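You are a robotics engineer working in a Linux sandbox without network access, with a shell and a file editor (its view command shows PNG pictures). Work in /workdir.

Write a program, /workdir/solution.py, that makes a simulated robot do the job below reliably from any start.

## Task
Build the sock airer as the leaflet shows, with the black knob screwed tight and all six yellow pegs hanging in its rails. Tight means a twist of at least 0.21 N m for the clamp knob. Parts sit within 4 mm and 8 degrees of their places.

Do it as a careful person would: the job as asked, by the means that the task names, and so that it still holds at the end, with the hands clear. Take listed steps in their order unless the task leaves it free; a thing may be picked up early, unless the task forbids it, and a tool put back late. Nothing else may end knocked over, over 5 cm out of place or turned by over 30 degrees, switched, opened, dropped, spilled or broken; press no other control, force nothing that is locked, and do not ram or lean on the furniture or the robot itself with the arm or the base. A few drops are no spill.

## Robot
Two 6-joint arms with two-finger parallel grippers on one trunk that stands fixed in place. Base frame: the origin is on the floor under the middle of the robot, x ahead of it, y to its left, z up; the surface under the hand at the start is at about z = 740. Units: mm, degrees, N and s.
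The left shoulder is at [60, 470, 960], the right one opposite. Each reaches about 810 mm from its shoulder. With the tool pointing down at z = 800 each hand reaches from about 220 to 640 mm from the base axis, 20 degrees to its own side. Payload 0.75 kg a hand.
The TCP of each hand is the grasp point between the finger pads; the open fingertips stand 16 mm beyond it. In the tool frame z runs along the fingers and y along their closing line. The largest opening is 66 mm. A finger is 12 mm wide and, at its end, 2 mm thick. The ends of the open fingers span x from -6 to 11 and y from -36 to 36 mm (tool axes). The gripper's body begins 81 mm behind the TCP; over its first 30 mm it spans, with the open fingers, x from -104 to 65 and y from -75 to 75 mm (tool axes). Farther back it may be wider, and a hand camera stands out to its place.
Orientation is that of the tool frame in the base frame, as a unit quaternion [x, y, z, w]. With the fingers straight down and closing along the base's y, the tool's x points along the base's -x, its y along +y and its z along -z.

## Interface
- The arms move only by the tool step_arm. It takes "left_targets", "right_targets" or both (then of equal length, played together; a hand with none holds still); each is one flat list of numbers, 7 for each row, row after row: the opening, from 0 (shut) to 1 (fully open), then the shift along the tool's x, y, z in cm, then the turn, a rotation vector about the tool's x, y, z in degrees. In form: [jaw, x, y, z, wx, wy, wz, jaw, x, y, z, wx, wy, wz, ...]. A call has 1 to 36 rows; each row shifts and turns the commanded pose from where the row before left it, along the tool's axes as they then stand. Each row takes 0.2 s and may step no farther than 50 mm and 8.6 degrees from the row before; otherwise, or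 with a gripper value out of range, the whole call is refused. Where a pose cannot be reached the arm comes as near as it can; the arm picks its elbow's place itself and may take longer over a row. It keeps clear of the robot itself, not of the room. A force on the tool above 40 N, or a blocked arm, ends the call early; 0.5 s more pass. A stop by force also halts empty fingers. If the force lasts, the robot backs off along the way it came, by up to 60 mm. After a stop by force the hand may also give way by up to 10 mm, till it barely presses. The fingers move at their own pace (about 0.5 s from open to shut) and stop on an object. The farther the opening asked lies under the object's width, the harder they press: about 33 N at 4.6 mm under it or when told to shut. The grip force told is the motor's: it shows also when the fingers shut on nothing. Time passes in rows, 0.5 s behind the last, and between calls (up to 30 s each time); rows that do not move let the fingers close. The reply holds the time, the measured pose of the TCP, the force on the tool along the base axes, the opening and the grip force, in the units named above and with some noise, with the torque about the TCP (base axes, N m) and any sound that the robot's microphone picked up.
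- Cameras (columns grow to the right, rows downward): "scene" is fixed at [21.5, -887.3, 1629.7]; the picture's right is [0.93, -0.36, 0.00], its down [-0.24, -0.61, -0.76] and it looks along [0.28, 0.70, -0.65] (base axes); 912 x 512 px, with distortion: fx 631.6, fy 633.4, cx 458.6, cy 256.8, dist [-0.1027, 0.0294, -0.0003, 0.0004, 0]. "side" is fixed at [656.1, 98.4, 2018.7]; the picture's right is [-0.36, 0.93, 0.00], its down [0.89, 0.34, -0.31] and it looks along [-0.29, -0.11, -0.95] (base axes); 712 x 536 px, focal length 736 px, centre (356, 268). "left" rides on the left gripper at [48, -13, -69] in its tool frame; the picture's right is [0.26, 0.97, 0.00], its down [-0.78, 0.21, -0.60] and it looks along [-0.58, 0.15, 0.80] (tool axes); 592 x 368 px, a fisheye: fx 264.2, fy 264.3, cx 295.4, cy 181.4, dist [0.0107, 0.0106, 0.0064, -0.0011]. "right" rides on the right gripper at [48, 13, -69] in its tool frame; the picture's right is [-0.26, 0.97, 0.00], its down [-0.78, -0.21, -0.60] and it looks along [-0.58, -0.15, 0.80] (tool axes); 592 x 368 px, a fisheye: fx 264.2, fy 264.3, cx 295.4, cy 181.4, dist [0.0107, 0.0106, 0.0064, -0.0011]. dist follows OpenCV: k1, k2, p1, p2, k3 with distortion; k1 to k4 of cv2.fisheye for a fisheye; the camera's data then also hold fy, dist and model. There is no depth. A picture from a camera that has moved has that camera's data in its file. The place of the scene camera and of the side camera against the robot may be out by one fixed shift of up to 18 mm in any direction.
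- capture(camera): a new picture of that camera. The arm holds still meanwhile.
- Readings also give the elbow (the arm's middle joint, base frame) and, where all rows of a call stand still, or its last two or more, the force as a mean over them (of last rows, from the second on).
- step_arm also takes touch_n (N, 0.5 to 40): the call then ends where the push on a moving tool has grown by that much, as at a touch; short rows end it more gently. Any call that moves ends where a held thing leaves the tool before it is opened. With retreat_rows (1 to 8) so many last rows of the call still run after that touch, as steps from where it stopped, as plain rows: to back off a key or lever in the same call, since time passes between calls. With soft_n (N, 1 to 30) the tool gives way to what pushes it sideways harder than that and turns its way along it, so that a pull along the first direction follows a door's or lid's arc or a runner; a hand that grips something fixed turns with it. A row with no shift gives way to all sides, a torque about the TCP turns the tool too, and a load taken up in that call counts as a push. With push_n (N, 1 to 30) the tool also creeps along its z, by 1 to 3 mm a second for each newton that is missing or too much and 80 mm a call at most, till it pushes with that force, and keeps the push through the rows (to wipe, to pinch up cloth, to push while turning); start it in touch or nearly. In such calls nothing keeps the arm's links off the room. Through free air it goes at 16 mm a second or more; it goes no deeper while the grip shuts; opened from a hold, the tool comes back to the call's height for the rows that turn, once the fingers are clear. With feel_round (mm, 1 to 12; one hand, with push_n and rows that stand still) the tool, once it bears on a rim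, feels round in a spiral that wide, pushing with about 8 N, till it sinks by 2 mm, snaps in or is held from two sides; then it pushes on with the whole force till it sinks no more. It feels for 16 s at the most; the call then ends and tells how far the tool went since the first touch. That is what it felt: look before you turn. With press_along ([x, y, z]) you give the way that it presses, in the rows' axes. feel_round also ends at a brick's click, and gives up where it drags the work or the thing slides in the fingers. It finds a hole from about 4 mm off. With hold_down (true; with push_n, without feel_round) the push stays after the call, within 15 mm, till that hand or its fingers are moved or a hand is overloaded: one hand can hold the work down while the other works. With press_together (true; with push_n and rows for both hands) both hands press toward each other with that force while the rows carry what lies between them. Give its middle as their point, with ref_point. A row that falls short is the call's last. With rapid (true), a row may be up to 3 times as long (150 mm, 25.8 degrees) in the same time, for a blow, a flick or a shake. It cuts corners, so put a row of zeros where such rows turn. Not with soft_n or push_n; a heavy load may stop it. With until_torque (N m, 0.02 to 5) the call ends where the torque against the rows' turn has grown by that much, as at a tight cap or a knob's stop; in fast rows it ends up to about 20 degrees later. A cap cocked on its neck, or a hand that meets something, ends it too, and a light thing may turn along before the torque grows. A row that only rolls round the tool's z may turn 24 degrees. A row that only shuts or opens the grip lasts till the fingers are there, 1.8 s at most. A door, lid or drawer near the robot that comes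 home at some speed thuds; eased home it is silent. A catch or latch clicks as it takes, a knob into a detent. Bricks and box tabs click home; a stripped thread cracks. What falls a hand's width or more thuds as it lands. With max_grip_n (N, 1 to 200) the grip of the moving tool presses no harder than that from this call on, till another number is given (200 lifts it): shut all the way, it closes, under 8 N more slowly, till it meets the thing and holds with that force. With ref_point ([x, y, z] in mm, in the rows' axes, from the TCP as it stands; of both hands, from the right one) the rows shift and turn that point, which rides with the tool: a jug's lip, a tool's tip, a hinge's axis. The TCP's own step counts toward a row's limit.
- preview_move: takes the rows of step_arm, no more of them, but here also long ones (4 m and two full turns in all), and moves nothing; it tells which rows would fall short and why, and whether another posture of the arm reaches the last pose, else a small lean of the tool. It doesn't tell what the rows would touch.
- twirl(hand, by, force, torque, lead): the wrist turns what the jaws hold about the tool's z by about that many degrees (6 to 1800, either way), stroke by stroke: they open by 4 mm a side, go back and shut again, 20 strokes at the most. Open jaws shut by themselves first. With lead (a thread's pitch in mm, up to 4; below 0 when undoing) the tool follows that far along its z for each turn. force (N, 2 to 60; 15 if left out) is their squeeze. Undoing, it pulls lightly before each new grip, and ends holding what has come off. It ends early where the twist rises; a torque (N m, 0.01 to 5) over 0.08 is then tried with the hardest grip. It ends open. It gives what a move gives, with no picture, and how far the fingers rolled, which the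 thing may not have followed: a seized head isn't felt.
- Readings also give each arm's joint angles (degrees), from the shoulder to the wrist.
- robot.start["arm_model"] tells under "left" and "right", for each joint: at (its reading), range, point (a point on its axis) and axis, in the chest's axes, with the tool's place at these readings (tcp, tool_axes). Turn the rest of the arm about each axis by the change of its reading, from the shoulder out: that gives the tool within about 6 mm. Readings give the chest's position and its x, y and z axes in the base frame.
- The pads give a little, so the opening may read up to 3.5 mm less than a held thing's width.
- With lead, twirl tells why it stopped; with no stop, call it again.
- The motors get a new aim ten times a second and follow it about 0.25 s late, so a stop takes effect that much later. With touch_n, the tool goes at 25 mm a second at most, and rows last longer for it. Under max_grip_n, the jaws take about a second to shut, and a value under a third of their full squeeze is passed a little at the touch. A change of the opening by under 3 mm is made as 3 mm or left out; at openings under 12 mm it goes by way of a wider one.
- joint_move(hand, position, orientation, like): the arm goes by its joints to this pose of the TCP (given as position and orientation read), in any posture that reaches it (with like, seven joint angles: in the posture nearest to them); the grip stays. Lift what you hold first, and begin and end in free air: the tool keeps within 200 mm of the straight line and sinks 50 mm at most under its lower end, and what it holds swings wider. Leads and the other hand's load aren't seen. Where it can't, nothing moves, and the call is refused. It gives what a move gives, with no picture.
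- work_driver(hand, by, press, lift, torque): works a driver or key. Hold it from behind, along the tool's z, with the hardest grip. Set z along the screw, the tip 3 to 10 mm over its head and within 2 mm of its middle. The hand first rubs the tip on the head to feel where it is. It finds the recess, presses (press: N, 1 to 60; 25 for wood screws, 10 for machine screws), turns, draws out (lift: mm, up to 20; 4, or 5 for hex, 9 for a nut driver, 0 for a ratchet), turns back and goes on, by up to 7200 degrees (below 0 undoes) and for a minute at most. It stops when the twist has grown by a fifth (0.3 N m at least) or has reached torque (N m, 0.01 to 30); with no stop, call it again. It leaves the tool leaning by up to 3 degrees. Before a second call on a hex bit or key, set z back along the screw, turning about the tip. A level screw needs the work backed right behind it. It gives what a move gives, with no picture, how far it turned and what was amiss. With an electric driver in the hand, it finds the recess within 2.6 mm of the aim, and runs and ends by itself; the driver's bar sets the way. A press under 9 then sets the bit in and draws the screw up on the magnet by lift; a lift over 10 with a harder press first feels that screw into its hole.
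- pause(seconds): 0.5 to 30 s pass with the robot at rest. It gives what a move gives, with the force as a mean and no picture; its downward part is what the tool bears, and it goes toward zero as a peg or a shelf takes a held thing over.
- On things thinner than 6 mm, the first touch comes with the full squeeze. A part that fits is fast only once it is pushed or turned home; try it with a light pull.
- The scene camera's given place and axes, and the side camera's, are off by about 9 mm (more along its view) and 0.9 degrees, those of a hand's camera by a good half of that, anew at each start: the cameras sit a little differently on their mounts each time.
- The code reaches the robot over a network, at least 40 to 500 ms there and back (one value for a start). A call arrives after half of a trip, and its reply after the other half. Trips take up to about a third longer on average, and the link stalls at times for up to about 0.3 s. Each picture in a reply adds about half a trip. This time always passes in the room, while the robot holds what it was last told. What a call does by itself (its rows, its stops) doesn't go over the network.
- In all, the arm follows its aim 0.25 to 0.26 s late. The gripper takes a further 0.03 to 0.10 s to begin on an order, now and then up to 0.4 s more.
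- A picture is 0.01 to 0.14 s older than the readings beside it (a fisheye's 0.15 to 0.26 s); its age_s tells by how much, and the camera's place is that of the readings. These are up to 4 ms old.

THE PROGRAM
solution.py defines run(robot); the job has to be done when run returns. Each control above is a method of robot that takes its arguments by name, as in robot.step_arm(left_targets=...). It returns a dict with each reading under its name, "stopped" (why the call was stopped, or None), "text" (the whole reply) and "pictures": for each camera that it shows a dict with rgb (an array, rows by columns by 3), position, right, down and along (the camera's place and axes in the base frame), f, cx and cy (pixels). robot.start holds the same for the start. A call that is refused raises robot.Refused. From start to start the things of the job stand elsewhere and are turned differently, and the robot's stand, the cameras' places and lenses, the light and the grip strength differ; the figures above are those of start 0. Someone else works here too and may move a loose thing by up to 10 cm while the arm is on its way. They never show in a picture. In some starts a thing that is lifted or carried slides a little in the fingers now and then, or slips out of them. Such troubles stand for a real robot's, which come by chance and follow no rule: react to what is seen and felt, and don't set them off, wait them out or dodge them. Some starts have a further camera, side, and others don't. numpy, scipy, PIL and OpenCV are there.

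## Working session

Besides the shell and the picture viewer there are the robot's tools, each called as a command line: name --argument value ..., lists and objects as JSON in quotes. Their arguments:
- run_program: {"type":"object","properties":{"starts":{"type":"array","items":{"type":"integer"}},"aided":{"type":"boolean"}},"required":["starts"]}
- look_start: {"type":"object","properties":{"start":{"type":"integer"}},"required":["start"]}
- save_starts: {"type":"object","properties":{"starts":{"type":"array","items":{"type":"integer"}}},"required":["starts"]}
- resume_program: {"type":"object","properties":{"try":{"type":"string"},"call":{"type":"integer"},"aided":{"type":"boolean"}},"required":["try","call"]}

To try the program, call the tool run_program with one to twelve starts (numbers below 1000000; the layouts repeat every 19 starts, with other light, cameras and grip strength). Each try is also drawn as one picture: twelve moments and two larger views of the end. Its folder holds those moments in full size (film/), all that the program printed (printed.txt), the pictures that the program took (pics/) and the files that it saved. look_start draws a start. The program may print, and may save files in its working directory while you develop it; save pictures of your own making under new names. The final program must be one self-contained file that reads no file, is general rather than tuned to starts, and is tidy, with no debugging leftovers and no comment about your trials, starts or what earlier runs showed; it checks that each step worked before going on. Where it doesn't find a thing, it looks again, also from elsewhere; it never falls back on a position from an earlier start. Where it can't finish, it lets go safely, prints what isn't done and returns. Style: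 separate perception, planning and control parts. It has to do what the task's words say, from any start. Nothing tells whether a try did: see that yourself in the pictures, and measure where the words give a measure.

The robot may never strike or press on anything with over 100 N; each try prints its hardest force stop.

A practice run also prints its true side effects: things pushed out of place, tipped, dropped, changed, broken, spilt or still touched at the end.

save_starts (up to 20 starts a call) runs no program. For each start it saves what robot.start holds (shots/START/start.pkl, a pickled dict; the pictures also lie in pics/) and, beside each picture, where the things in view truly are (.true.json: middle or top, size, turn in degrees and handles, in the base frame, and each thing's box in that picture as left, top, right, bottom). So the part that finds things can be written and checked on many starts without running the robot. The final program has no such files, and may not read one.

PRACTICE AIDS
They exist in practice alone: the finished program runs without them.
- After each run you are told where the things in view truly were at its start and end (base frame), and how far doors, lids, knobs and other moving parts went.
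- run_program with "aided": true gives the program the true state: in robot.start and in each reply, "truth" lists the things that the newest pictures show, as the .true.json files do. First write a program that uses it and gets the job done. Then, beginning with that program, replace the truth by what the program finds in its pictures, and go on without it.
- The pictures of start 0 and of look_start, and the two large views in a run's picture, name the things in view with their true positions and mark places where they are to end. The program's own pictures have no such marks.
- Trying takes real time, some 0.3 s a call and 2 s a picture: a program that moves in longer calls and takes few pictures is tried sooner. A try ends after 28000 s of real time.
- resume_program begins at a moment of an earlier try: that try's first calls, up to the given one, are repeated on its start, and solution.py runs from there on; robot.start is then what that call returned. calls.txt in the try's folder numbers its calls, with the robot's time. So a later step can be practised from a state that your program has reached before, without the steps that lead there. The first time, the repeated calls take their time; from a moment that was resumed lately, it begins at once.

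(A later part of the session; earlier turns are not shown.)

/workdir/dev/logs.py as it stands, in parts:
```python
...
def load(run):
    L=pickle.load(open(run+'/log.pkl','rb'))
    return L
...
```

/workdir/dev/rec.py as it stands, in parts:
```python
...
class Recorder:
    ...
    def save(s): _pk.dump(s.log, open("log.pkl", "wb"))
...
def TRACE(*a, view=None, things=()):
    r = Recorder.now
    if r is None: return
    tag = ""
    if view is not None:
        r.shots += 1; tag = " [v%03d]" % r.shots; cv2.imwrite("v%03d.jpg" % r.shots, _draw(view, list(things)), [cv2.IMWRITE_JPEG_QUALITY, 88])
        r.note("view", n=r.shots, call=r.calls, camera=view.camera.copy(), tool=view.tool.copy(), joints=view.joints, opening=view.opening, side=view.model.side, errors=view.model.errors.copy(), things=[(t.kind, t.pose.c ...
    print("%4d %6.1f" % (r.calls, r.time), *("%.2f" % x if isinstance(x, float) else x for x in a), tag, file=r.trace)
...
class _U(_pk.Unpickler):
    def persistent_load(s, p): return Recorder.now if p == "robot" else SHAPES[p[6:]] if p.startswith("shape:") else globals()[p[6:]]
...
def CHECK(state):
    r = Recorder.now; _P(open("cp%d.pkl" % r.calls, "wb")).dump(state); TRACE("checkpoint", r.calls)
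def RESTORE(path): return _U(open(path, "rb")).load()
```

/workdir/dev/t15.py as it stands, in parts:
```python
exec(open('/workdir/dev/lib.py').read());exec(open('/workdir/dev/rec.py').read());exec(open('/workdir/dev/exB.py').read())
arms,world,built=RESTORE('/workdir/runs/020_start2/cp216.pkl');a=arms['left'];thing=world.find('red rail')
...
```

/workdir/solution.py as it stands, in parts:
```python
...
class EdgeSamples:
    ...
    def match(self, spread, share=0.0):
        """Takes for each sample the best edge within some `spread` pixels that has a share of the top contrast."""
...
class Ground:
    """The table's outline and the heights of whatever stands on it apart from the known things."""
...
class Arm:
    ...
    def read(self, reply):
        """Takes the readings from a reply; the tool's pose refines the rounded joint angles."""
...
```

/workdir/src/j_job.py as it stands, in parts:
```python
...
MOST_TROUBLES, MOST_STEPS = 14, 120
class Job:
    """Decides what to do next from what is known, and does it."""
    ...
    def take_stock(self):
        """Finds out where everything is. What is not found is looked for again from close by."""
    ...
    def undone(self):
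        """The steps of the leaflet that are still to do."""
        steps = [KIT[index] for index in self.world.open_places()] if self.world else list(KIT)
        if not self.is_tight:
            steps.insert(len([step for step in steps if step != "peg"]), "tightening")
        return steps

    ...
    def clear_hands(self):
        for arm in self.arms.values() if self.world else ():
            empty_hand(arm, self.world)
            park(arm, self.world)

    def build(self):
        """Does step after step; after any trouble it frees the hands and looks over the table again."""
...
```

```bash
cd /workdir; cat src/i_seating.py src/j_job.py
```

```text
# ======================================================================================
# Control: seating the parts and screwing the knob tight
# ======================================================================================

# How far above its seat a part first meets its counterpart, and how much it leans while it finds the hole.
ENTRY = {"post": 34, "hub": 52, "white rail": 40, "red rail": 31, "disc": 22, "knob": 12, "peg": 50}
LEAN = {"post": 5.5, "peg": 7.0}
TIGHT, FIRM = 0.25, 0.32


def watch_tower(arm, world, schedule=NARROW):
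    """Takes a picture, and corrects by it the held part, the tower, and where the hand is."""
    view = arm.look()
    if arm.load and see_held(view, arm.load) < DOUBTFUL - 0.1:
        TRACE("lost", view=view, things=[Thing(arm.load.kind, view.tool @ arm.load.pose)])
        raise Trouble(f"the {arm.load.kind} is not to be seen in the fingers")
    support = see_tower(view, world.tower, world.things, schedule)
    arm.drift = view.tool @ inverse(arm.model.tool(view.joints))
    TRACE("watch", to_twist(inverse(arm.model.tool(view.joints)) @ view.tool)[:3], *[f"{t.kind[:2]} {s:.2f}/{heading(t.pose[:3, 0]):.1f}" for t, s in support.items() if s > 0], view=view, things=list(world.tower.values()) + ([Thing(arm.load.kind, view.tool @ arm.load.pose)] if arm.load else []))
    if max(support.values()) < DOUBTFUL:
        raise Trouble("the airer is not where it was")
    return view


def look_past_load(arm, world, seat):
    """Brings the held part next to its seat, where it does not hide it, and looks."""
    tool = hold_at(arm, seat.pose(ENTRY[seat.kind] + 18))
    aside = tool[:3, 1 if "rail" in seat.kind else 0] * [-1, -1, 0] * (seat.kind not in LEAN)
    joints = arm.model.joints(shift(*np.outer(aside, (32, 20, 10, 0))) @ tool)
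    room = Body(arm.model, arm.opening, arm.load).clearance(world.obstacles(), np.nan_to_num(joints))
    travel_to(arm, world, joints[np.argmax(np.append((joint_margin(joints) > 1) & (room > 3), True)) % 4])
    watch_tower(arm, world, WIDE)


def hover(arm, world, place, tolerance):
    """Brings the held part to `place(6)`, just over the point of first touch."""
    for look in (True, True, False, False):
        unhindered(arm.approach(hold_at(arm, place(18)), hold_at(arm, place(6))))
        if look:
            watch_tower(arm, world)
        TRACE("hover", miss(arm, place(6)))
        if length(miss(arm, place(6))[:2]) < tolerance:
            break


def sink(arm, pose):
    """Lowers the hand straight down, by as much as the held part is above a pose."""
    arm.glide(shift(z=-miss(arm, pose)[2]) @ arm.tool(), pace=4, learn=False)
    TRACE("sunk", miss(arm, pose), arm.force)


def start_on_stud(arm, world, seat, attempt):
    """Lowers the part straight over the post's tip; later attempts aim a little to one side."""
    entry = ENTRY[seat.kind]
    aside = shift(*turn("z", 137 * attempt)[:3, 0] * 1.2 * (attempt > 1))
    hover(arm, world, lambda height: seat.pose(entry + height) @ aside, 0.9)
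    sink(arm, seat.pose(entry - 7))


def start_in_hole(arm, world, seat, attempt):
    """Dips one corner of the leaning part into the hole, and slides it into the hole's corner."""
    entry, lean = ENTRY[seat.kind], LEAN[seat.kind]
    outward = unit(seat.pose()[:3, 3] - SHOULDERS[arm.side]) @ seat.pose()[:3, :3]
    corners = [(way, from_twist(np.append(0 * Z, unit(np.cross(Z, way)) * lean))) for way in (X + Y, X - Y, -X - Y, Y - X)]
    margins = np.array([joint_margin(arm.model.joints(hold_at(arm, seat.pose([entry - 8, entry + 20]) @ leaning))).min()
                        for _, leaning in corners])
    ranking = np.argsort(-np.minimum(margins, 10) - [4 * way @ outward for way, _ in corners])[:np.clip((margins > 0).sum(), 1, 2)]
    corner, leaning = corners[ranking[attempt % len(ranking)]]

    def place(across, height):
        return seat.pose(entry + height) @ shift(*corner * across)

    hover(arm, world, lambda height: place(-2.2, height) @ leaning, 1.2)
    sink(arm, place(-2.2, -4))
    TRACE("corner", corner, miss(arm, place(0, 0)))
    for across in (1.5, 3, 4.5, 6):
        if miss(arm, place(0, 0))[2] < -5:
            break
        arm.nudge(arm.load.pose[:3, 3], place(across, -8)[:3, 3])
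        TRACE("slid", across, miss(arm, place(0, 0)), arm.force)


def has_entered(arm, world, seat):
    """Whether the part is past the rim; if it seems so, it is lowered further to make sure."""
    entry = ENTRY[seat.kind]
    for depth, next_depth in ((2, 13), (8, None)):
        watch_tower(arm, world, WIDE)
        TRACE("seen", miss(arm, seat.pose(entry)))
        if miss(arm, seat.pose(entry))[2] > -depth:
            return False
        if next_depth is None or seat.kind == "knob":
            return True
        arm.glide(hold_at(arm, seat.pose(entry - next_depth)), pace=4, learn=False)


def insert(arm, world, seat):
    """Seats the held part, lets go of it, and makes sure that it is home."""
    entry = ENTRY[seat.kind]
    look_past_load(arm, world, seat)
    for attempt in range(7):
        (start_in_hole if seat.kind in LEAN else start_on_stud)(arm, world, seat, attempt)
        entered = has_entered(arm, world, seat)
        TRACE("RESULT", seat.kind, seat.index, attempt, entered, arm.side, arm.joints.round())
        if entered:
            break
        arm.glide(shift(z=12 - miss(arm, seat.pose(entry))[2]) @ arm.tool(), learn=False)
        watch_tower(arm, world, WIDE)
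    else:
        raise Trouble(f"the {seat.kind} does not go in")
    if seat.kind != "knob":
        arm.glide(hold_at(arm, seat.pose(1 if seat.kind == "peg" else -2)), pace=4, learn=False)
        TRACE("lowered", miss(arm, seat.pose()), arm.force)
        arm.relax()
    part = let_go(arm, world)
    part.pose = seat.pose(6 * (seat.kind == "knob"))
    view = watch_tower(arm, world, WIDE)
    lift, support = see_lift(view, part, seat.pose(), entry, world.things)
    TRACE("SEATED", seat.kind, lift, support, view=view, things=[part])
    if support < DOUBTFUL:
        raise Trouble(f"the {seat.kind} is not in its seat")
    if lift > (entry - 1 if seat.kind == "knob" else 3.5):
        raise Rethink(f"the {seat.kind} is stuck above its seat")
    world.add(part, seat)


def over_knob(arm, world, height):
    """The upright pose of the tool that has the pads at a height over the disc, with the hand turned far back."""
    centre = carry(world.tower[POST].pose @ within_holder(KNOB), Z[None] * (height + PAD[2]))[0]
    tool = shift(*centre) @ POINTING_DOWN
    return tool @ turn("z", -140 - arm.model.joints(tool)[5])


def fresh_grip(arm, angle):
    arm.set_opening(44)
    arm.roll(angle, 23)
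    arm.set_opening(0)
    if abs(arm.opening - GRIPS["knob"][2]) > 3.6:
        raise Trouble("the fingers missed the knob")


def tighten(arm, idle):
    """Turns the knob on slowly, and returns the greatest twist beyond that of a free turn."""
    fresh_grip(arm, -60)
    twist = 0.0
    for _ in range(14):
        arm.roll(arm.command[5] + 3, 1)
        twist = max(twist, abs(arm.torque[2]) - idle)
        TRACE("tighten", arm.joints[5], arm.torque[2], idle)
        if twist > FIRM:
            break
    return twist


def screw_knob(arm, world):
    """Runs the knob down its thread stroke by stroke, tightens it, and makes sure that it lies on the disc."""
    arm.jaw = 44 / 66
    travel_to(arm, world, arm.model.joints(over_knob(arm, world, 42)))
    for _ in range(2):
        watch_tower(arm, world, WIDE)
        unhindered(arm.approach(over_knob(arm, world, 34), over_knob(arm, world, 15)))
    TRACE("over knob", to_twist(inverse(over_knob(arm, world, 15)) @ arm.tool()))
    arm.relax()
    idle, twist = [], 0.0
    for _ in range(14):
        fresh_grip(arm, -150)
        stopped = arm.roll(150, 12, until_torque=0.15)
        TRACE("stroke", stopped, arm.opening, arm.joints[5], arm.torque, to_twist(inverse(over_knob(arm, world, 15)) @ arm.tool())[:3])
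        if stopped:
            twist = tighten(arm, np.median(idle or [0.05]))
        else:
            idle.append(abs(arm.torque[2]))
        if twist > TIGHT:
            break
    withdraw(arm, 44)
    knob, seat = world.tower[KNOB], world.seats(KNOB)[0]
    view = watch_tower(arm, world, WIDE)
    lift, support = see_lift(view, Thing("knob", knob.pose), seat.pose(), ENTRY["knob"], world.obstacles().without(knob).things)
    TRACE("KNOB", twist, lift, support)
    if twist <= TIGHT or lift > 3.5:
        raise Trouble("the knob is not screwed home")


# ======================================================================================
# The job
# ======================================================================================

# Joint angles of the left arm and openings with which its camera sees the whole table; the right arm mirrors them.
SURVEY = [([-60, 0, 100, 5, 76, -53], 33), ([-56, 28, 62, 20, 75, -100], 66), ([-37, 41, 39, -14, 86, -135], 66),
          ([-29, 36, 45, 0, 86, -2], 12), ([-32, 35, 48, 11, 86, 134], 33), ([-11, 35, 46, 2, 99, 67], 66),
          ([15, 7, 90, -13, 90, 116], 50), ([-20, -21, 122, 11, 88, 51], 66)]
MOST_TROUBLES, MOST_STEPS = 14, 120


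class Job:
    """Decides what to do next from what is known, and does it."""

    def __init__(self, robot):
        self.arms = {side: Arm(robot, side) for side in SIDES}
        self.models = {side: arm.model for side, arm in self.arms.items()}
        self.world, self.refusal = None, robot.Refused
        self.seatings, self.relays = {}, collections.Counter()
        self.is_tight = False

    def go(self, arm, joints):
        """Moves an empty hand; before anything is known of the table, it stays high over it."""
        if self.world:
            travel_to(arm, self.world, joints)
        else:
            unhindered(arm.follow([joints], learn=False))

    def sweep(self):
        """Pictures of the whole table from both hands."""
        views = []
        self.go(self.arms["right"], mirrored(PARKED, "right"))
        for side, arm in self.arms.items():
            for joints, opening in SURVEY[::1 if side == "left" else -1]:
                joints = mirrored(joints, side)
                if not self.world or Body(arm.model, opening).clearance(self.world.obstacles(), joints) > 12:
                    arm.jaw = opening / 66
                    self.go(arm, joints)
                    views.append(arm.look())
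            self.go(arm, mirrored(PARKED, side))
        return views

    def close_ups(self, points):
        """Pictures of places on the table from several sides."""
        views = []
        for point in points:
            for side, joints in places_to_look_from(self.models, point, self.world.obstacles()):
                arm = self.arm_for(side)
                arm.jaw = 1.0
                travel_to(arm, self.world, joints)
                views.append(arm.look())
        return views

    def take_stock(self):
        """Finds out where everything is. What is not found is looked for again from close by."""
        views, world = self.sweep(), self.world
        if world is None:
            calibrate(views)
            world = self.world = World([], None)
        label_colours(views)
        tower = list(world.tower.values())
        if len(tower) == 1:
            world.tower, tower = {}, []
        kept = still_there(views, [thing for thing in world.things if thing not in tower], tower)
        world.things = tower + kept
        for is_second_look in (False, True):
            if is_second_look:
                points = sorted(world.ground.strangers(), key=lambda point: abs(point[1]))
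                views += self.close_ups(points[:len(world.missing(KIT)) + 1])
                label_colours(views)
            world.things += find_things(views, world.missing(KIT + FURNISHINGS), world.things)
            settle_all(views, [thing for thing in world.things if thing not in tower], tower)
            world.ground = Ground(views, world.things)
            TRACE("stock", world.missing(KIT + FURNISHINGS), [(t.kind, t.middle().round().tolist(), round(heading(t.pose[:3, 0])), round(float(t.pose[2, 2]), 1)) for t in world.loose()])
            if not world.missing(KIT):
                break

    def arm_for(self, side):
        """One arm, once the other is out of the way."""
        for other, arm in self.arms.items():
            if other != side:
                park(arm, self.world)
        return self.arms[side]

    def relay(self, move):
        arm = self.arm_for(move.side)
        pick(arm, self.world, move.thing, move.grasp)
        put_down(arm, self.world, move.goal)

    def slide(self, move):
        slide_base(self.arm_for(move.side), self.world, move.thing, move.grasp, move.goal)

    def seat(self, move):
        arm = self.arm_for(move.side)
        pick(arm, self.world, move.thing, move.grasp)
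        insert(arm, self.world, move.goal)

    def seating(self, index):
        """The cost of seating a part once its turn has come, for each arm and grasp."""
        if index not in self.seatings:
            self.seatings[index] = seating_costs(self.models, self.world.seats(index), self.world.foreseen(index)).min(0)
        return self.seatings[index]

    def relay_for(self, thing, index):
        """The best move of a loose part to a place where it hinders nothing and is handy when its turn comes."""
        world = self.world
        way = [] if world.tower else way_of_base(world.loose("base")[0].pose, world.site)[::2]
        later = world.foreseen(index).plus(*world.loose(), *[Thing("base", pose) for pose in way])
        move = best_relay(self.models, thing, self.seating(index), world.obstacles(), later)
        TRACE("relay for", thing.kind, index, thing.middle()[:2], move.cost, move.side, move.goal[:2, 3] if move.side else None)
        return move

    def pairs(self, kind):
        """For the loose parts of a kind: the cost of seating each without a relay, the part, and its number."""
        world, indices = self.world, self.world.open_places(kind)
        pairs = pair_up(self.models, world.loose(kind), [self.seating(index) for index in indices], world.foreseen(indices[0]))
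        return [(cost, thing, indices[k]) for cost, thing, k in pairs]

    def set_aside(self, thing, depth=0):
        move = self.relay_for(thing, next(index for _, other, index in self.pairs(thing.kind) if other is thing))
        if np.isfinite(move.cost):
            self.relay(move)
        else:
            self.free(thing, lambda obstacles: taking_costs(self.models, thing, obstacles).min(), depth)

    def free(self, thing, cost_among, depth=0):
        """Moves away the loose part that most hinders the handling of a thing, or else plans a skewed grip."""
        obstacles = self.world.obstacles()
        near = sorted((other for other in self.world.loose() if other is not thing and other.kind != "base"),
                      key=lambda other: other.distance(thing.middle()[None])[0])[:4]
        costs = [cost_among(obstacles.without(other)) for other in near]
        TRACE("free", thing.kind, [t.kind for t in near], np.array(costs))
        if np.isinf(cost_among(obstacles.without(*near))):
            for thing.skew in (15, -15, 25, -25, 0):
                if thing.skew and np.isfinite(cost_among(obstacles.without(*near))):
                    return
            near = []
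        if depth > 2 or not near:
            raise Trouble(f"no way to take the {thing.kind}")
        self.set_aside(near[int(np.argmin(costs))], depth + 1)

    def choose_site(self):
        world, base = self.world, self.world.loose("base")[0]
        loose = [thing for thing in world.loose() if thing is not base]
        fixed = world.obstacles().without(*world.loose())
        for site in rank_sites(self.models, base, loose, fixed)[:60:3]:
            if np.isfinite(best_slide(self.models, base, site, fixed).cost):
                return site
        raise Trouble("no room to build")

    def place_base(self):
        """One step toward having the base where both arms can work on it."""
        world, base = self.world, self.world.loose("base")[0]
        if world.site is None:
            world.site = self.choose_site()
            TRACE("site", base.pose[:2, 3], world.site[:2, 3], heading(world.site[:3, 0]))
        ways = base.pose @ symmetries("base")
        distances, angles = gap(world.site, ways)
        if distances[0] < 12 and angles.min() < 12:
            base.pose = ways[angles.argmin()]
            world.tower[0] = base
            self.seatings.clear()
            return
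        way = way_of_base(base.pose, world.site)[:, :2, 3]
        blockers = [thing for thing in world.loose() if thing is not base and lies_in_way(thing, way)]
        if blockers:
            return self.set_aside(min(blockers, key=lambda thing: taking_costs(self.models, thing, world.obstacles()).min()))
        move = best_slide(self.models, base, world.site, world.obstacles())
        TRACE("slide", move.cost, move.side)
        if np.isfinite(move.cost):
            self.slide(move)
        else:
            self.free(base, lambda obstacles: best_slide(self.models, base, world.site, obstacles).cost)

    def lay_out(self):
        """Moves a small part that would be hard to get at, or to hand over, once the rails are up."""
        pairs = [pair for kind in ("peg", "knob", "disc") if self.world.loose(kind) for pair in self.pairs(kind)]
        for cost, thing, index in sorted(pairs, key=lambda pair: -pair[0]):
            if cost > self.seating(index).min() + 3 * RELAY_COST and self.relays[index] < (3 if cost < DEAD_END else 6):
                move = self.relay_for(thing, index)
                if move.cost < min(cost, DEAD_END):
                    self.relays[index] += 1
                    self.relay(move)
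                    return True
        return False

    def add_part(self, kind):
        """One step toward having the next part of a kind in its seat."""
        world, models = self.world, self.models
        if KIT.index(kind) <= KIT.index("red rail") and self.lay_out():
            return
        obstacles, moves = world.obstacles(), []
        for _, thing, index in self.pairs(kind):
            seats = world.seats(index)
            costs = seating_costs(models, seats, obstacles.without(thing)) + taking_costs(models, thing, obstacles)
            moves.append((cheapest(costs, thing, seats), index))
        move, index = min(moves, key=lambda entry: entry[0].cost)
        TRACE("direct", kind, index, move.thing.middle()[:2], move.cost, move.side)
        if move.cost > self.seating(index).min() + 2 * RELAY_COST:
            relays = [(self.relay_for(other.thing, k), k) for other, k in moves if other is move or np.isinf(move.cost)]
            relay, k = min(relays, key=lambda entry: entry[0].cost)
            if relay.cost + 2 * self.relays[k] < move.cost and self.relays[k] < 8:
                self.relays[k] += 1
                return self.relay(relay)
        if np.isfinite(move.cost):
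            self.seat(move)
        else:
            self.free(move.thing, lambda others: taking_costs(models, move.thing, others).min())

    def screw(self):
        costs = {side: strain(arm.model, over_knob(arm, self.world, 15), 30) for side, arm in self.arms.items()}
        screw_knob(self.arm_for(min(costs, key=costs.get)), self.world)
        self.is_tight = True

    def undone(self):
        """The steps of the leaflet that are still to do."""
        steps = [KIT[index] for index in self.world.open_places()] if self.world else list(KIT)
        if not self.is_tight:
            steps.insert(len([step for step in steps if step != "peg"]), "tightening")
        return steps

    def step(self):
        step = self.undone()[0]
        if step == "tightening":
            self.screw()
        elif not self.world.loose(step):
            raise Trouble(f"the {step} is not to be seen")
        elif step == "base":
            self.place_base()
        else:
            self.add_part(step)

    def clear_hands(self):
        for arm in self.arms.values() if self.world else ():
            empty_hand(arm, self.world)
            park(arm, self.world)

    def build(self):
        """Does step after step; after any trouble it frees the hands and looks over the table again."""
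        troubles, is_known = 0, False
        for _ in range(MOST_STEPS):
            CHECK(self)
            try:
                if not is_known:
                    self.clear_hands()
                    self.take_stock()
                    is_known = True
                elif self.undone():
                    self.step()
                else:
                    break
            except Rethink as news:
                TRACE("RETHINK", str(news))
            except (Trouble, self.refusal) as trouble:
                print("Trouble:", trouble)
                TRACE("TROUBLE", str(trouble), _tb.format_exc().split("\n")[-8:-2:2])
                troubles, is_known = troubles + 1, False
                if troubles > MOST_TROUBLES:
                    break


def run(robot):
    job = Job(robot)
    job.build()
    job.clear_hands()
    print("Not done: " + ", ".join(job.undone()) if job.undone() else "The airer is built.")
```

```bash
cd /workdir; cat dev/rec.py dev/lib.py dev/sim.py dev/t6.py dev/t13.py dev/logs.py mont.py
```

```text
# ---- dev only: recorder -------------------------------------------------------------
import pickle as _pk, time as _tm, traceback as _tb, os as _os, sys as _sys, io as _io
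np.set_printoptions(suppress=True, linewidth=200, precision=2)
cv2.setNumThreads(1)
class Recorder:
    now = None
    def __init__(s, robot, first=0):
        s._r = robot; s.start = robot.start; s.Refused = robot.Refused; s.calls = first; s.time = robot.start.get("time")
        s.log = [("start", {}, s._strip(robot.start))]; s.trace = open("trace.txt", "w", buffering=1); s.shots = 0; Recorder.now = s
    def _strip(s, rep):
        out = dict(rep)
        out["pictures"] = {k: dict(v, rgb=cv2.imencode(".png", v["rgb"], [cv2.IMWRITE_PNG_COMPRESSION, 1])[1]) for k, v in rep.get("pictures", {}).items()}
        return out
    def note(s, tag, **kw): s.log.append(("note", dict(kw, tag=tag), None))
    def __getattr__(s, name):
        if name.startswith("__"): raise AttributeError(name)
        def call(**kw):
            s.calls += 1
            try: rep = getattr(s._r, name)(**kw)
            except s.Refused as e:
                s.log.append((name, kw, str(e))); TRACE("REFUSED", name, str(e)); raise
            s.time = rep.get("time", s.time)
            extra = [l for l in rep["text"].split("\n") if not l.startswith(("time", "left", "right", "chest"))]
            if extra and name != "capture": TRACE("says", name, extra)
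            s.log.append((name, kw, s._strip(rep))); return rep
        return call
    def save(s): _pk.dump(s.log, open("log.pkl", "wb"))
def _draw(v, things, sc=2, gamma=.8):
    im = cv2.resize((255 * (v.image[..., ::-1] / 255) ** gamma).astype(np.uint8), None, fx=sc, fy=sc, interpolation=cv2.INTER_CUBIC)
    for t in things:
        s = EdgeSamples.of(v, t, things)
        if len(s.points) < 2: continue
        s.match(1)
        for p, o, w in zip(s.pixels, s.offsets, s.weights): cv2.circle(im, tuple(np.round(((p + .5) * sc - .5) * 16).astype(int)), int(7 * sc), (255, 0, 255) if w > 0 and abs(o) < .9 else (255, 255, 0), -1, cv2.LINE_AA, 4)
    return im[::-1, ::-1].copy()
def TRACE(*a, view=None, things=()):
    r = Recorder.now
    if r is None: return
    tag = ""
    if view is not None:
        r.shots += 1; tag = " [v%03d]" % r.shots; cv2.imwrite("v%03d.jpg" % r.shots, _draw(view, list(things)), [cv2.IMWRITE_JPEG_QUALITY, 88])
        r.note("view", n=r.shots, call=r.calls, camera=view.camera.copy(), tool=view.tool.copy(), joints=view.joints, opening=view.opening, side=view.model.side, errors=view.model.errors.copy(), things=[(t.kind, t.pose.copy()) for t in things])
    print("%4d %6.1f" % (r.calls, r.time), *("%.2f" % x if isinstance(x, float) else x for x in a), tag, file=r.trace)
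class _P(_pk.Pickler):
    def persistent_id(s, o):
        if isinstance(o, Recorder): return "robot"
        if isinstance(o, Shape): return "shape:" + next(k for k, v in SHAPES.items() if v is o)
        if isinstance(o, type) and globals().get(o.__name__) is o: return "class:" + o.__name__
class _U(_pk.Unpickler):
    def persistent_load(s, p): return Recorder.now if p == "robot" else SHAPES[p[6:]] if p.startswith("shape:") else globals()[p[6:]]
    def find_class(s, m, n): return globals()[n] if m == "__main__" else super().find_class(m, n)
def CHECK(state):
    r = Recorder.now; _P(open("cp%d.pkl" % r.calls, "wb")).dump(state); TRACE("checkpoint", r.calls)
def RESTORE(path): return _U(open(path, "rb")).load()
import sys,glob,pickle,time,json
sys.path[:0]=['/workdir/dev','/workdir']
exec(compile(''.join(open(f).read() for f in sorted(glob.glob('/workdir/src/*.py'))),'/workdir/all.py','exec'))
open('/workdir/all.py','w').write(''.join(open(f).read() for f in sorted(glob.glob('/workdir/src/*.py'))))
def TRACE(*a,**k): pass
def CHECK(*a): pass
from logs import load,full,pic
from mont import mont
np.set_printoptions(suppress=True,linewidth=220,precision=2)
cv2.setNumThreads(1)
KIND={'airer base':'base','airer post':'post','square hub':'hub','white rail':'white rail','red rail':'red rail','sock peg':'peg','round clamp disc':'disc','clamp knob':'knob','peg block':'peg block','post block':'post block','roller cover':'cover'}
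def tcp(rep,h): return pose_of(Rotation.from_quat(rep[h+'_orientation']).as_matrix(),rep[h+'_position'])
def campose(p): return pose_of(Rotation.from_matrix(np.c_[p['right'],p['down'],p['along']]).as_matrix(),p['position'])
def survey_views(run,use_cam=True):
    L=load(run);models={h:ArmModel(h) for h in SIDES};views=[];st=L[0][2];truth={}
    rm={h:inverse(tcp(st,h))@campose(st['pictures'][h]) for h in SIDES}
    for n,k,r in L:
        if isinstance(r,dict):
            for t in r.get('truth',[]): truth.setdefault((t['name'],round(t['centre'][0]/8),round(t['centre'][1]/8)),t)
        if n in('step_arm','start'): last=r
        if n=='capture':
            h=k['camera'];p=pic(r['pictures'][h]);T=campose(p)@inverse(rm[h]) if use_cam else tcp(last,h)
            views.append(View(p,models[h],solve_joints(SHOULDERS[h],T),last[h+'_width']))
    return models,views,list(truth.values())
def truth_things(truth):
    return [Thing(KIND[t['name']],shift(*t['centre'][:2],t['foot_top_z'][0])@turn('z',t['yaw'])) for t in truth if t['name'] in KIND and t['tilt']<5]
def draw(v,things,sc=2,gamma=.8,match=False):
    im=cv2.resize((255*(v.image[...,::-1]/255)**gamma).astype(np.uint8),None,fx=sc,fy=sc,interpolation=cv2.INTER_CUBIC)
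    for t in things:
        s=EdgeSamples.of(v,t,things)
        if len(s.points)<2: continue
        s.match(1)
        for p,o,w in zip(s.pixels,s.offsets,s.weights): cv2.circle(im,tuple(np.round(((p+.5)*sc-.5)*16).astype(int)),int(6*sc),(255,0,255) if w>0 and abs(o)<.9 or not match else (255,255,0),-1,cv2.LINE_AA,4)
    return im[::-1,::-1].copy()
def calibrated(run):
    models,views,truth=survey_views(run);e,c,th=pickle.load(open('/workdir/dev/cal7.pkl','rb'))[run]
    for h in SIDES: models[h].errors=e[h].copy()
    for v,cc in zip(views,c): v.place(cc);v.mask_fingers()
    return models,views,[Thing(k,p) for k,p in th],truth
def compare(things,truth):
    tt=[t for t in truth if t['name'] in KIND];A=[];B=[]
    for t in things:
        if t.kind in('base','hub','disc','red rail','white rail','post block'):
            c=[x for x in tt if KIND[x['name']]==t.kind]
            if c: A.append(t.middle()[:2]);B.append(c[0]['centre'][:2])
    A=np.array(A);B=np.array(B);a=A-A.mean(0);b=B-B.mean(0);th=np.degrees(np.arctan2((a[:,0]*b[:,1]-a[:,1]*b[:,0]).sum(),(a*b).sum()))
    G=shift(*B.mean(0))@turn('z',th)@shift(*-A.mean(0));out=[]
    for t in things:
        c=[x for x in tt if KIND[x['name']]==t.kind];m=carry(G,t.middle()[None])[0]
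        if not c: continue
        x=min(c,key=lambda x:length(m[:2]-x['centre'][:2]));p=360/len(symmetries(t.kind));dy=(heading((G@t.pose)[:3,0])-x['yaw']+p/2)%p-p/2
        e=length(m[:2]-x['centre'][:2])
        if e>2.5 or (p>20 and abs(dy)>7) or (t.pose[2,2]<.9)!=(x['tilt']>20): out.append(f"{t.kind} {e:.1f}mm {dy:.0f}deg up{t.pose[2,2]:.1f}/{x['tilt']}")
    return f'n={len(things)} gauge {B.mean(0)-A.mean(0)} {th:.1f}',out
def topview(g,things):
    im=np.zeros(g.heights.shape+(3,),np.uint8);im[g.table]=(0,80,0);hm=cv2.applyColorMap(np.clip(g.heights*.9,0,255).astype(np.uint8),cv2.COLORMAP_JET);im[g.heights>0]=hm[g.heights>0]
    im=cv2.resize(im,None,fx=3,fy=3,interpolation=cv2.INTER_NEAREST)
    for t in things:
        for h in t.hulls(): cv2.polylines(im,[cv2.convexHull((((h[:,:2]-g.origin)/g.step+.5)*3)[:,::-1].astype(np.int32))],True,(255,255,255))
    return im[::-1,::-1].copy()
exec(open('/workdir/dev/layouts.py').read().split("if __name__")[0])
from multiprocessing import Pool
OUT=[]
def TRACE(*a,**k): OUT.append(' '.join('%.1f'%x if isinstance(x,float) else str(x) for x in a))
def fake_world(n):
    tr=layout_truth(n);things=truth_things(tr)
    for t in tr:
        if t['tilt']>20: things.append(Thing('peg',shift(*t['centre'][:2])@turn('z',t['yaw'])@resting_poses('peg')[1]))
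    if not any(t.kind=='post block' for t in things): p=[t for t in things if t.kind=='post'][0];things.append(Thing('post block',p.pose@shift(z=-6)))
    if not any(t.kind=='cover' for t in things): b=[t for t in things if t.kind=='peg block'][0];things.append(Thing('cover',shift(b.pose[0,3]+55,b.pose[1,3]-220,740)))
    c=[t for t in things if t.kind=='cover'][0].pose[:2,3];dx,dy=c-[410,-415]
    g=Ground.__new__(Ground);g.step=6.;g.origin=TABLE_BOUNDS[0];x,y=np.meshgrid(np.arange(180,780,6.),np.arange(-600,600,6.),indexing='ij')
    g.table=(x>255+dx)&(y<350+dy);g.heights=np.zeros(x.shape)
    g.heights[(x>584+dx)&(y>-150+dy)&(y<270+dy)]=20
    g.heights[(abs(x-490-dx)<45)&(abs(y+510-dy)<45)]=270;g.heights[(abs(x-380-dx)<20)&(abs(y+510-dy)<20)]=110;g.heights[(y<-570+dy)]=100;g.heights[(x>580+dx)&(y<-490+dy)]=280
    g.wall=255+dx+520;g.lean_leaflets();return World(things,g),(dx,dy)
class Sim(Job):
    def __init__(s,w):
        s.models={h:ArmModel(h) for h in SIDES};s.world=w;s.seatings={};s.relays=collections.Counter();s.log=[]
    def info(s,m,pose):
        T=pose@m.grasp.pose;q=s.models[m.side].joints(T);return '%s%.0f/%.0f'%(m.side[0],angle_between(T[:3,2],-Z),q[2])
    def relay(s,m): s.log.append('~'+m.thing.kind[:4]);m.thing.pose=m.goal
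    def slide(s,m): s.log.append('slide'+s.info(m,m.goal));m.thing.pose=m.goal
    def seat(s,m): s.log.append(m.thing.kind[:4].upper()+s.info(m,m.goal.pose(ENTRY[m.thing.kind])));s.world.add(m.thing,m.goal)
REAL={0:1007,1:39,13:123456,**{k:k for k in (2,3,4,5,6,7,8,9,11)}}
def one(n):
    OUT.clear();w,d=fake_world(n)
    if n in REAL:
        g=pickle.load(open(f'/workdir/runs/007_start{REAL[n]}/world.pkl','rb'))[2];lab,c=ndimage.label(g.heights)
        for k in range(1,c+1):
            if (lab==k).sum()<70 and np.argwhere(lab==k)[:,1].mean()*6-600>-400: g.heights[lab==k]=0
        solid=g.heights[...,None]>np.arange(60)*6;g.free=(ndimage.distance_transform_edt(~solid,6)-3).astype(np.float32);w.ground=g
    j=Sim(w);t0=time.time();err=''
    try:
        for _ in range(36):
            if not w.open_places(): break
            j.place_base() if not w.tower else j.add_part(KIT[w.open_places()[0]])
        else: err='LOOP'
    except Trouble as e: err=str(e)
    open(f'/workdir/view/sim{n}.txt','w').write('\n'.join(OUT))
    return f'{n} {np.round(d,-1)} site {w.site[:2,3]} {heading(w.site[:3,0]):.0f} {time.time()-t0:.0f}s {err} '+' '.join(j.log)
if __name__=='__main__':
    with Pool(2) as p:
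        for r in p.imap(one,[int(a) for a in sys.argv[1:]] or range(19)): print(r,flush=True)
exec(open('/workdir/dev/lib.py').read())
from multiprocessing import Pool
LOG=[]
def TRACE(*a,**k): LOG.append(a)
def one(run):
    t0=time.time();models,views,truth=survey_views(run)
    calibrate(views);t1=time.time();LOG.clear()
    things=find_things(views,KIT+FURNISHINGS,[]);t2=time.time()
    settle_all(views,things,[])
    g=Ground(views,things)
    print(run[9:],round(t1-t0),round(t2-t1),round(time.time()-t2),*compare(things,truth),[p[:2].round() for p in g.strangers()])
    if len(things)<16: print([l for l in LOG if l[1] in('peg','knob')])
    pickle.dump((models,things,g),open(run+'/world.pkl','wb'))
with Pool(2) as p: p.map(one,sorted(sum((glob.glob(a) for a in sys.argv[1:]),[])))
exec(open('/workdir/dev/lib.py').read())
def logged_views(run):
    L=load(run);out={}
    for n,k,r in L:
        if n=='capture': p=pic(r['pictures'][k['camera']])
        if n=='note' and k['tag']=='view':
            m=ArmModel(k['side']);m.errors=k['errors'];out[k['n']]=(View(p,m,k['joints'],k['opening']),[Thing(*t) for t in k['things']],k)
    return out
if __name__=='__main__':
  V=logged_views('runs/012_start2');ims=[]
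  for n in (1,2,7):
    v,th,k=V[n];sc=5
    im=cv2.resize((255*(v.image[...,::-1]/255)**.5).astype(np.uint8),None,fx=sc,fy=sc,interpolation=cv2.INTER_CUBIC)
    P=carry(v.tool,finger_outline(v.opening,v.model.mount()[:3,3])[0])
    for p in v.project(P): cv2.circle(im,tuple(np.round((p+.5)*sc-.5).astype(int)),2,(255,0,255),-1)
    for p in v.project(carry(v.tool,np.array([[x,s*v.opening/2,16] for x in(-6,11) for s in(1,-1)]))): cv2.circle(im,tuple(np.round((p+.5)*sc-.5).astype(int)),4,(0,255,255),-1)
    ims.append(im[::-1,::-1][150*sc:290*sc,160*sc:450*sc].copy())
  mont(ims[:2],'view/a.png',1,.9)
import pickle,cv2,glob,numpy as np
def load(run):
    L=pickle.load(open(run+'/log.pkl','rb'))
    return L
def pic(p): return dict(p,rgb=cv2.imdecode(p['rgb'],1))
def full(rep): return dict(rep,pictures={k:pic(v) for k,v in rep['pictures'].items()})
import sys,cv2,numpy as np
def mont(files,out,cols=3,scale=1.0,rot=False):
    ims=[]
    for f in files:
        im=cv2.imread(f) if isinstance(f,str) else f
        if rot: im=im[::-1,::-1].copy()
        im=cv2.resize(im,None,fx=scale,fy=scale,interpolation=cv2.INTER_CUBIC if scale>1 else cv2.INTER_AREA)
        if isinstance(f,str): cv2.putText(im,f.split('/')[-1][:-4],(3,14),0,0.5,(0,255,255),1)
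        ims.append(im)
    h=max(i.shape[0] for i in ims);w=max(i.shape[1] for i in ims)
    ims=[cv2.copyMakeBorder(i,0,h-i.shape[0],0,w-i.shape[1],0) for i in ims]
    cols=min(cols,len(ims))
    while len(ims)%cols: ims.append(np.zeros_like(ims[0]))
    cv2.imwrite(out,np.vstack([np.hstack(ims[i:i+cols]) for i in range(0,len(ims),cols)]))
if __name__=='__main__':
    mont(sys.argv[4:],sys.argv[1],int(sys.argv[2]),abs(float(sys.argv[3])),float(sys.argv[3])<0)
```

```bash
cd /workdir; python - <<'E'
import re
p='src/j_job.py';s=open(p).read()
s=s.replace("""        self.is_tight = False

    def go(""","""        self.is_known = self.is_tight = False

    def go(""")
s=s.replace("""        troubles, is_known = 0, False
        for _ in range(MOST_STEPS):
            CHECK(self)
            try:
                if not is_known:
                    self.clear_hands()
                    self.take_stock()
                    is_known = True
""","""        troubles = 0
        for _ in range(MOST_STEPS):
            CHECK(self)
            try:
                if not self.is_known:
                    self.clear_hands()
                    self.take_stock()
                    self.is_known = True
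""")
s=s.replace("troubles, is_known = troubles + 1, False","troubles, self.is_known = troubles + 1, False")
open(p,'w').write(s)
p='dev/rec.py';s=open(p).read()
s=s.replace("""        if isinstance(o, Recorder): return "robot"
""","""        if isinstance(o, Recorder): return "robot"
        if o is Recorder.now.Refused: return "refused"
        if isinstance(o, Ground):
            if not hasattr(o, "path"):
                o.path = _os.path.abspath("ground%d.pkl" % Recorder.now.calls); _pk.dump(o.__dict__, open(o.path, "wb"))
            return "ground:" + o.path
""")
s=s.replace("""    def persistent_load(s, p): return""","""    def persistent_load(s, p):
        if p == "refused": return Recorder.now.Refused if Recorder.now else KeyError
        if p.startswith("ground:"):
            g = Ground.__new__(Ground); g.__dict__.update(_pk.load(open(p[7:], "rb"))); return g
        return""")
s=s.replace('''print("%4d %6.1f" % (r.calls, r.time),''','''print("%4d %6.1f %4.0f" % (r.calls, r.time, _tm.process_time()),''')
open(p,'w').write(s)
E
cat > dev/build.py <<'E'
"""build.py dev [run call] [extra.py] | final"""
import sys,glob,re
src=''.join(open(f).read() for f in sorted(glob.glob('/workdir/src/*.py')))
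if sys.argv[1]=='final':
    src=''.join(l for l in src.splitlines(True) if not re.match(r'\s*(TRACE|CHECK)\(',l))
    open('/workdir/solution.py','w').write(src)
else:
    a=sys.argv[2:];extra=open(a.pop()).read() if a and a[-1].endswith('.py') else ''
    cp=repr(f'/workdir/runs/{a[0]}/cp{a[1]}.pkl') if a else None
    open('/workdir/solution.py','w').write(src+open('/workdir/dev/rec.py').read()+f'''
def main(job):
    job.build(); job.clear_hands()
    print("Not done: " + ", ".join(job.undone()) if job.undone() else "The airer is built.")
{extra}
def run(robot):
    import resource
    r = Recorder(robot, {a[1] if a else 0})
    try: main(RESTORE({cp}) if {cp} else Job(r))
    except Exception: print(_tb.format_exc()[-700:]); TRACE(_tb.format_exc())
    finally: r.save(); print("cpu", round(_tm.process_time()), "MB", resource.getrusage(0).ru_maxrss >> 10, "calls", r.calls, "t", r.time)
''')
E
python dev/build.py dev; python -m pyflakes solution.py 2>/dev/null | head; python -c "import ast;ast.parse(open('/workdir/solution.py').read())"; free -m
```

```text
               total        used        free      shared  buff/cache   available
Mem:            3984         362        3483          13         362        3622
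Swap:              0           0           0
```

run_program --starts '[2,4,8]'

```text
start 2: the program ran to its end; ended at 3213 s after 1272 calls; force stops 0; side effects: pa peg3 on the floor; picture: runs/024_start2/film.png
truly, at the start (base frame, mm): airer base middle [467.0, 68.0, 765.0], turned 174.0 degrees; airer post middle [465.0, -212.0, 847.0], turned -110.0 degrees; square hub middle [454.0, -61.0, 746.0], turned 78.0 degrees; white rail middle [453.0, 297.0, 749.0], turned 35.0 degrees; red rail middle [440.0, 180.0, 749.0], turned 1.0 degrees; sock peg middle [525.0, -128.0, 773.0], turned 135.0 degrees; sock peg middle [284.0, -161.0, 773.0], turned -93.0 degrees; sock peg middle [379.0, -248.0, 773.0], turned -54.0 degrees; sock peg middle [287.0, -102.0, 773.0], turned 61.0 degrees; sock peg middle [495.0, -342.0, 773.0], turned 6.0 degrees; sock peg middle [552.0, -44.0, 773.0], turned 7.0 degrees; round clamp disc middle [329.0, 118.0, 745.0], turned 78.0 degrees; clamp knob middle [343.0, 0.0, 751.0], turned -156.0 degrees; peg block middle [355.0, -145.0, 758.0], turned -90.0 degrees; roller cover middle [410.0, -365.0, 793.0], turned 90.0 degrees; post block middle [465.0, -212.0, 760.0], turned -110.0 degrees
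truly, at the end (base frame, mm): airer base middle [327.0, 63.0, 765.0], turned 147.0 degrees; airer post middle [328.0, 63.0, 857.0], turned -34.0 degrees; square hub middle [328.0, 63.0, 912.0], turned -36.0 degrees; white rail middle [328.0, 63.0, 927.0], turned -128.0 degrees; red rail middle [328.0, 63.0, 927.0], turned 143.0 degrees; sock peg middle [261.0, 115.0, 919.0], turned -37.0 degrees; sock peg middle [259.0, -25.0, 919.0], turned -128.0 degrees; sock peg middle [366.0, 112.0, 919.0], turned 52.0 degrees; sock peg middle [85.0, 311.0, 8.0], turned -13.0 degrees; sock peg middle [509.0, 206.0, 748.0], turned -73.0 degrees; sock peg middle [290.0, 14.0, 919.0], turned 52.0 degrees; round clamp disc middle [328.0, 64.0, 941.0], turned 138.0 degrees; clamp knob middle [328.0, 63.0, 957.0], turned 25.0 degrees; spool middle [380.0, -460.0, 781.0], turned 90.0 degrees; roller cover middle [410.0, -365.0, 793.0], turned 90.0 degrees; roller handle middle [490.0, -450.0, 831.0], turned -90.0 degrees
truly, parts that move: light switch rocker turns from -7 (shut) to 7 (open) degrees: 7 at the start, 7 to 7 on the way, 7 at the end
Trouble: the hub has slipped out of the fingers
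Trouble: the airer is not where it was
Trouble: the peg is not in its seat
Trouble: no way to take the peg
Trouble: no way to take the peg
Trouble: no way to take the peg
Trouble: no way to take the peg
Trouble: no way to take the peg
Trouble: no way to take the peg
Trouble: no way to take the peg
Trouble: no way to take the peg
Trouble: no way to take the peg
Trouble: no way to take the peg
Trouble: no way to take the peg
Trouble: no way to take the peg
Not done: peg, peg
cpu 349 MB 1171 calls 1272 t 3213.3

start 4: the program ran to its end; ended at 2669 s after 1117 calls; force stops 1, the hardest at 40 N; side effects: none; picture: runs/024_start4/film.png
truly, at the start (base frame, mm): airer base middle [485.0, -42.0, 765.0], turned -80.0 degrees; airer post middle [465.0, -331.0, 847.0], turned -111.0 degrees; square hub middle [520.0, -223.0, 746.0], turned -104.0 degrees; white rail middle [413.0, 140.0, 749.0], turned -4.0 degrees; red rail middle [522.0, 232.0, 749.0], turned 2.0 degrees; sock peg middle [282.0, -354.0, 773.0], turned 87.0 degrees; sock peg middle [589.0, -284.0, 773.0], turned 137.0 degrees; sock peg middle [286.0, -276.0, 773.0], turned -87.0 degrees; sock peg middle [323.0, -121.0, 773.0], turned -179.0 degrees; sock peg middle [337.0, -429.0, 773.0], turned -112.0 degrees; sock peg middle [346.0, -363.0, 773.0], turned 85.0 degrees; round clamp disc middle [311.0, 43.0, 745.0], turned 89.0 degrees; clamp knob middle [361.0, -55.0, 751.0], turned 44.0 degrees; peg block middle [355.0, -245.0, 758.0], turned -90.0 degrees; roller cover middle [410.0, -465.0, 793.0], turned 90.0 degrees; leaflet middle [683.0, -37.0, 873.0], turned -91.0 degrees
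truly, at the end (base frame, mm): airer base middle [314.0, -93.0, 765.0], turned -41.0 degrees; airer post middle [315.0, -93.0, 857.0], turned -129.0 degrees; square hub middle [314.0, -93.0, 912.0], turned 50.0 degrees; white rail middle [314.0, -93.0, 927.0], turned -41.0 degrees; red rail middle [314.0, -93.0, 927.0], turned 50.0 degrees; sock peg middle [408.0, -137.0, 749.0], turned 63.0 degrees; sock peg middle [450.0, -107.0, 749.0], turned 53.0 degrees; sock peg middle [431.0, -217.0, 749.0], turned -110.0 degrees; sock peg middle [388.0, -129.0, 748.0], turned -19.0 degrees; sock peg middle [261.0, -144.0, 944.0], turned -133.0 degrees; sock peg middle [521.0, -438.0, 773.0], turned -15.0 degrees; round clamp disc middle [314.0, -93.0, 941.0], turned 121.0 degrees; clamp knob middle [314.0, -93.0, 957.0], turned 82.0 degrees; roller cover middle [410.0, -465.0, 793.0], turned 90.0 degrees; spool middle [380.0, -560.0, 781.0], turned 90.0 degrees; roller handle middle [490.0, -550.0, 831.0], turned -90.0 degrees
truly, parts that move: door lever turns from 0 (shut) to 40 (open) degrees: -0 at the start, -0 to -0 on the way, -0 at the end
Trouble: the airer is not where it was
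Trouble: the peg is not in its seat
Trouble: the airer is not where it was
Trouble: the peg is not where it was
Trouble: the peg is not in its seat
Trouble: the airer is not where it was
Trouble: the airer is not where it was
Trouble: the peg is not in its seat
Trouble: no way to take the peg
Trouble: no way to take the peg
Trouble: the airer is not where it was
Trouble: the airer is not where it was
Trouble: the airer is not where it was
Trouble: the airer is not where it was
Trouble: the airer is not where it was
Not done: peg, peg, peg, peg, peg
cpu 236 MB 934 calls 1117 t 2668.6

start 8: the program ran to its end; ended at 2719 s after 1134 calls; force stops 2, the hardest at 42 N; side effects: none; picture: runs/024_start8/film.png
truly, at the start (base frame, mm): airer base middle [511.0, 30.0, 765.0], turned -85.0 degrees; airer post middle [567.0, -252.0, 847.0], turned -84.0 degrees; square hub middle [560.0, -107.0, 746.0], turned 46.0 degrees; white rail middle [451.0, 277.0, 749.0], turned -11.0 degrees; red rail middle [515.0, 181.0, 749.0], turned -171.0 degrees; sock peg middle [400.0, -316.0, 773.0], turned -161.0 degrees; sock peg middle [382.0, 200.0, 773.0], turned -38.0 degrees; sock peg middle [476.0, -167.0, 773.0], turned 136.0 degrees; sock peg middle [351.0, -74.0, 773.0], turned -16.0 degrees; sock peg middle [456.0, -264.0, 773.0], turned -26.0 degrees; sock peg middle [493.0, -76.0, 773.0], turned 102.0 degrees; round clamp disc middle [353.0, 108.0, 745.0], turned 83.0 degrees; clamp knob middle [359.0, 27.0, 751.0], turned -122.0 degrees; peg block middle [383.0, -157.0, 758.0], turned -98.0 degrees; roller cover middle [460.0, -365.0, 793.0], turned 90.0 degrees; post block middle [567.0, -252.0, 760.0], turned -84.0 degrees
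truly, at the end (base frame, mm): airer base middle [374.0, 83.0, 765.0], turned -107.0 degrees; airer post middle [375.0, 82.0, 857.0], turned 73.0 degrees; square hub middle [374.0, 82.0, 912.0], turned 72.0 degrees; white rail middle [374.0, 82.0, 927.0], turned 72.0 degrees; red rail middle [374.0, 82.0, 927.0], turned 162.0 degrees; sock peg middle [602.0, 29.0, 748.0], turned -48.0 degrees; sock peg middle [294.0, 108.0, 919.0], turned 160.0 degrees; sock peg middle [393.0, 141.0, 919.0], turned -108.0 degrees; sock peg middle [409.0, 188.0, 919.0], turned -109.0 degrees; sock peg middle [340.0, -24.0, 919.0], turned -108.0 degrees; sock peg middle [355.0, 23.0, 919.0], turned 72.0 degrees; round clamp disc middle [374.0, 82.0, 941.0], turned 10.0 degrees; clamp knob middle [375.0, 82.0, 957.0], turned -67.0 degrees; spool middle [430.0, -460.0, 781.0], turned 90.0 degrees; roller cover middle [460.0, -365.0, 793.0], turned 90.0 degrees; end cap middle [380.0, -550.0, 748.0], turned 90.0 degrees
Trouble: the airer is not where it was
Trouble: the airer is not where it was
Trouble: the airer is not where it was
Trouble: the post is not where it was
Trouble: stopped in row 4 (right hand): the force on the tool passed its limit at 42 N (the readings are from after the stop); the commanded pose is now the measured one
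Trouble: the fingers missed the post
Trouble: no way to take the peg
Trouble: no way to take the peg
Trouble: no way to take the peg
Trouble: no way to take the peg
Trouble: no way to take the peg
Trouble: no way to take the peg
Trouble: no way to take the peg
Trouble: no way to take the peg
Trouble: no way to take the peg
Not done: peg
cpu 241 MB 922 calls 1134 t 2718.6
```

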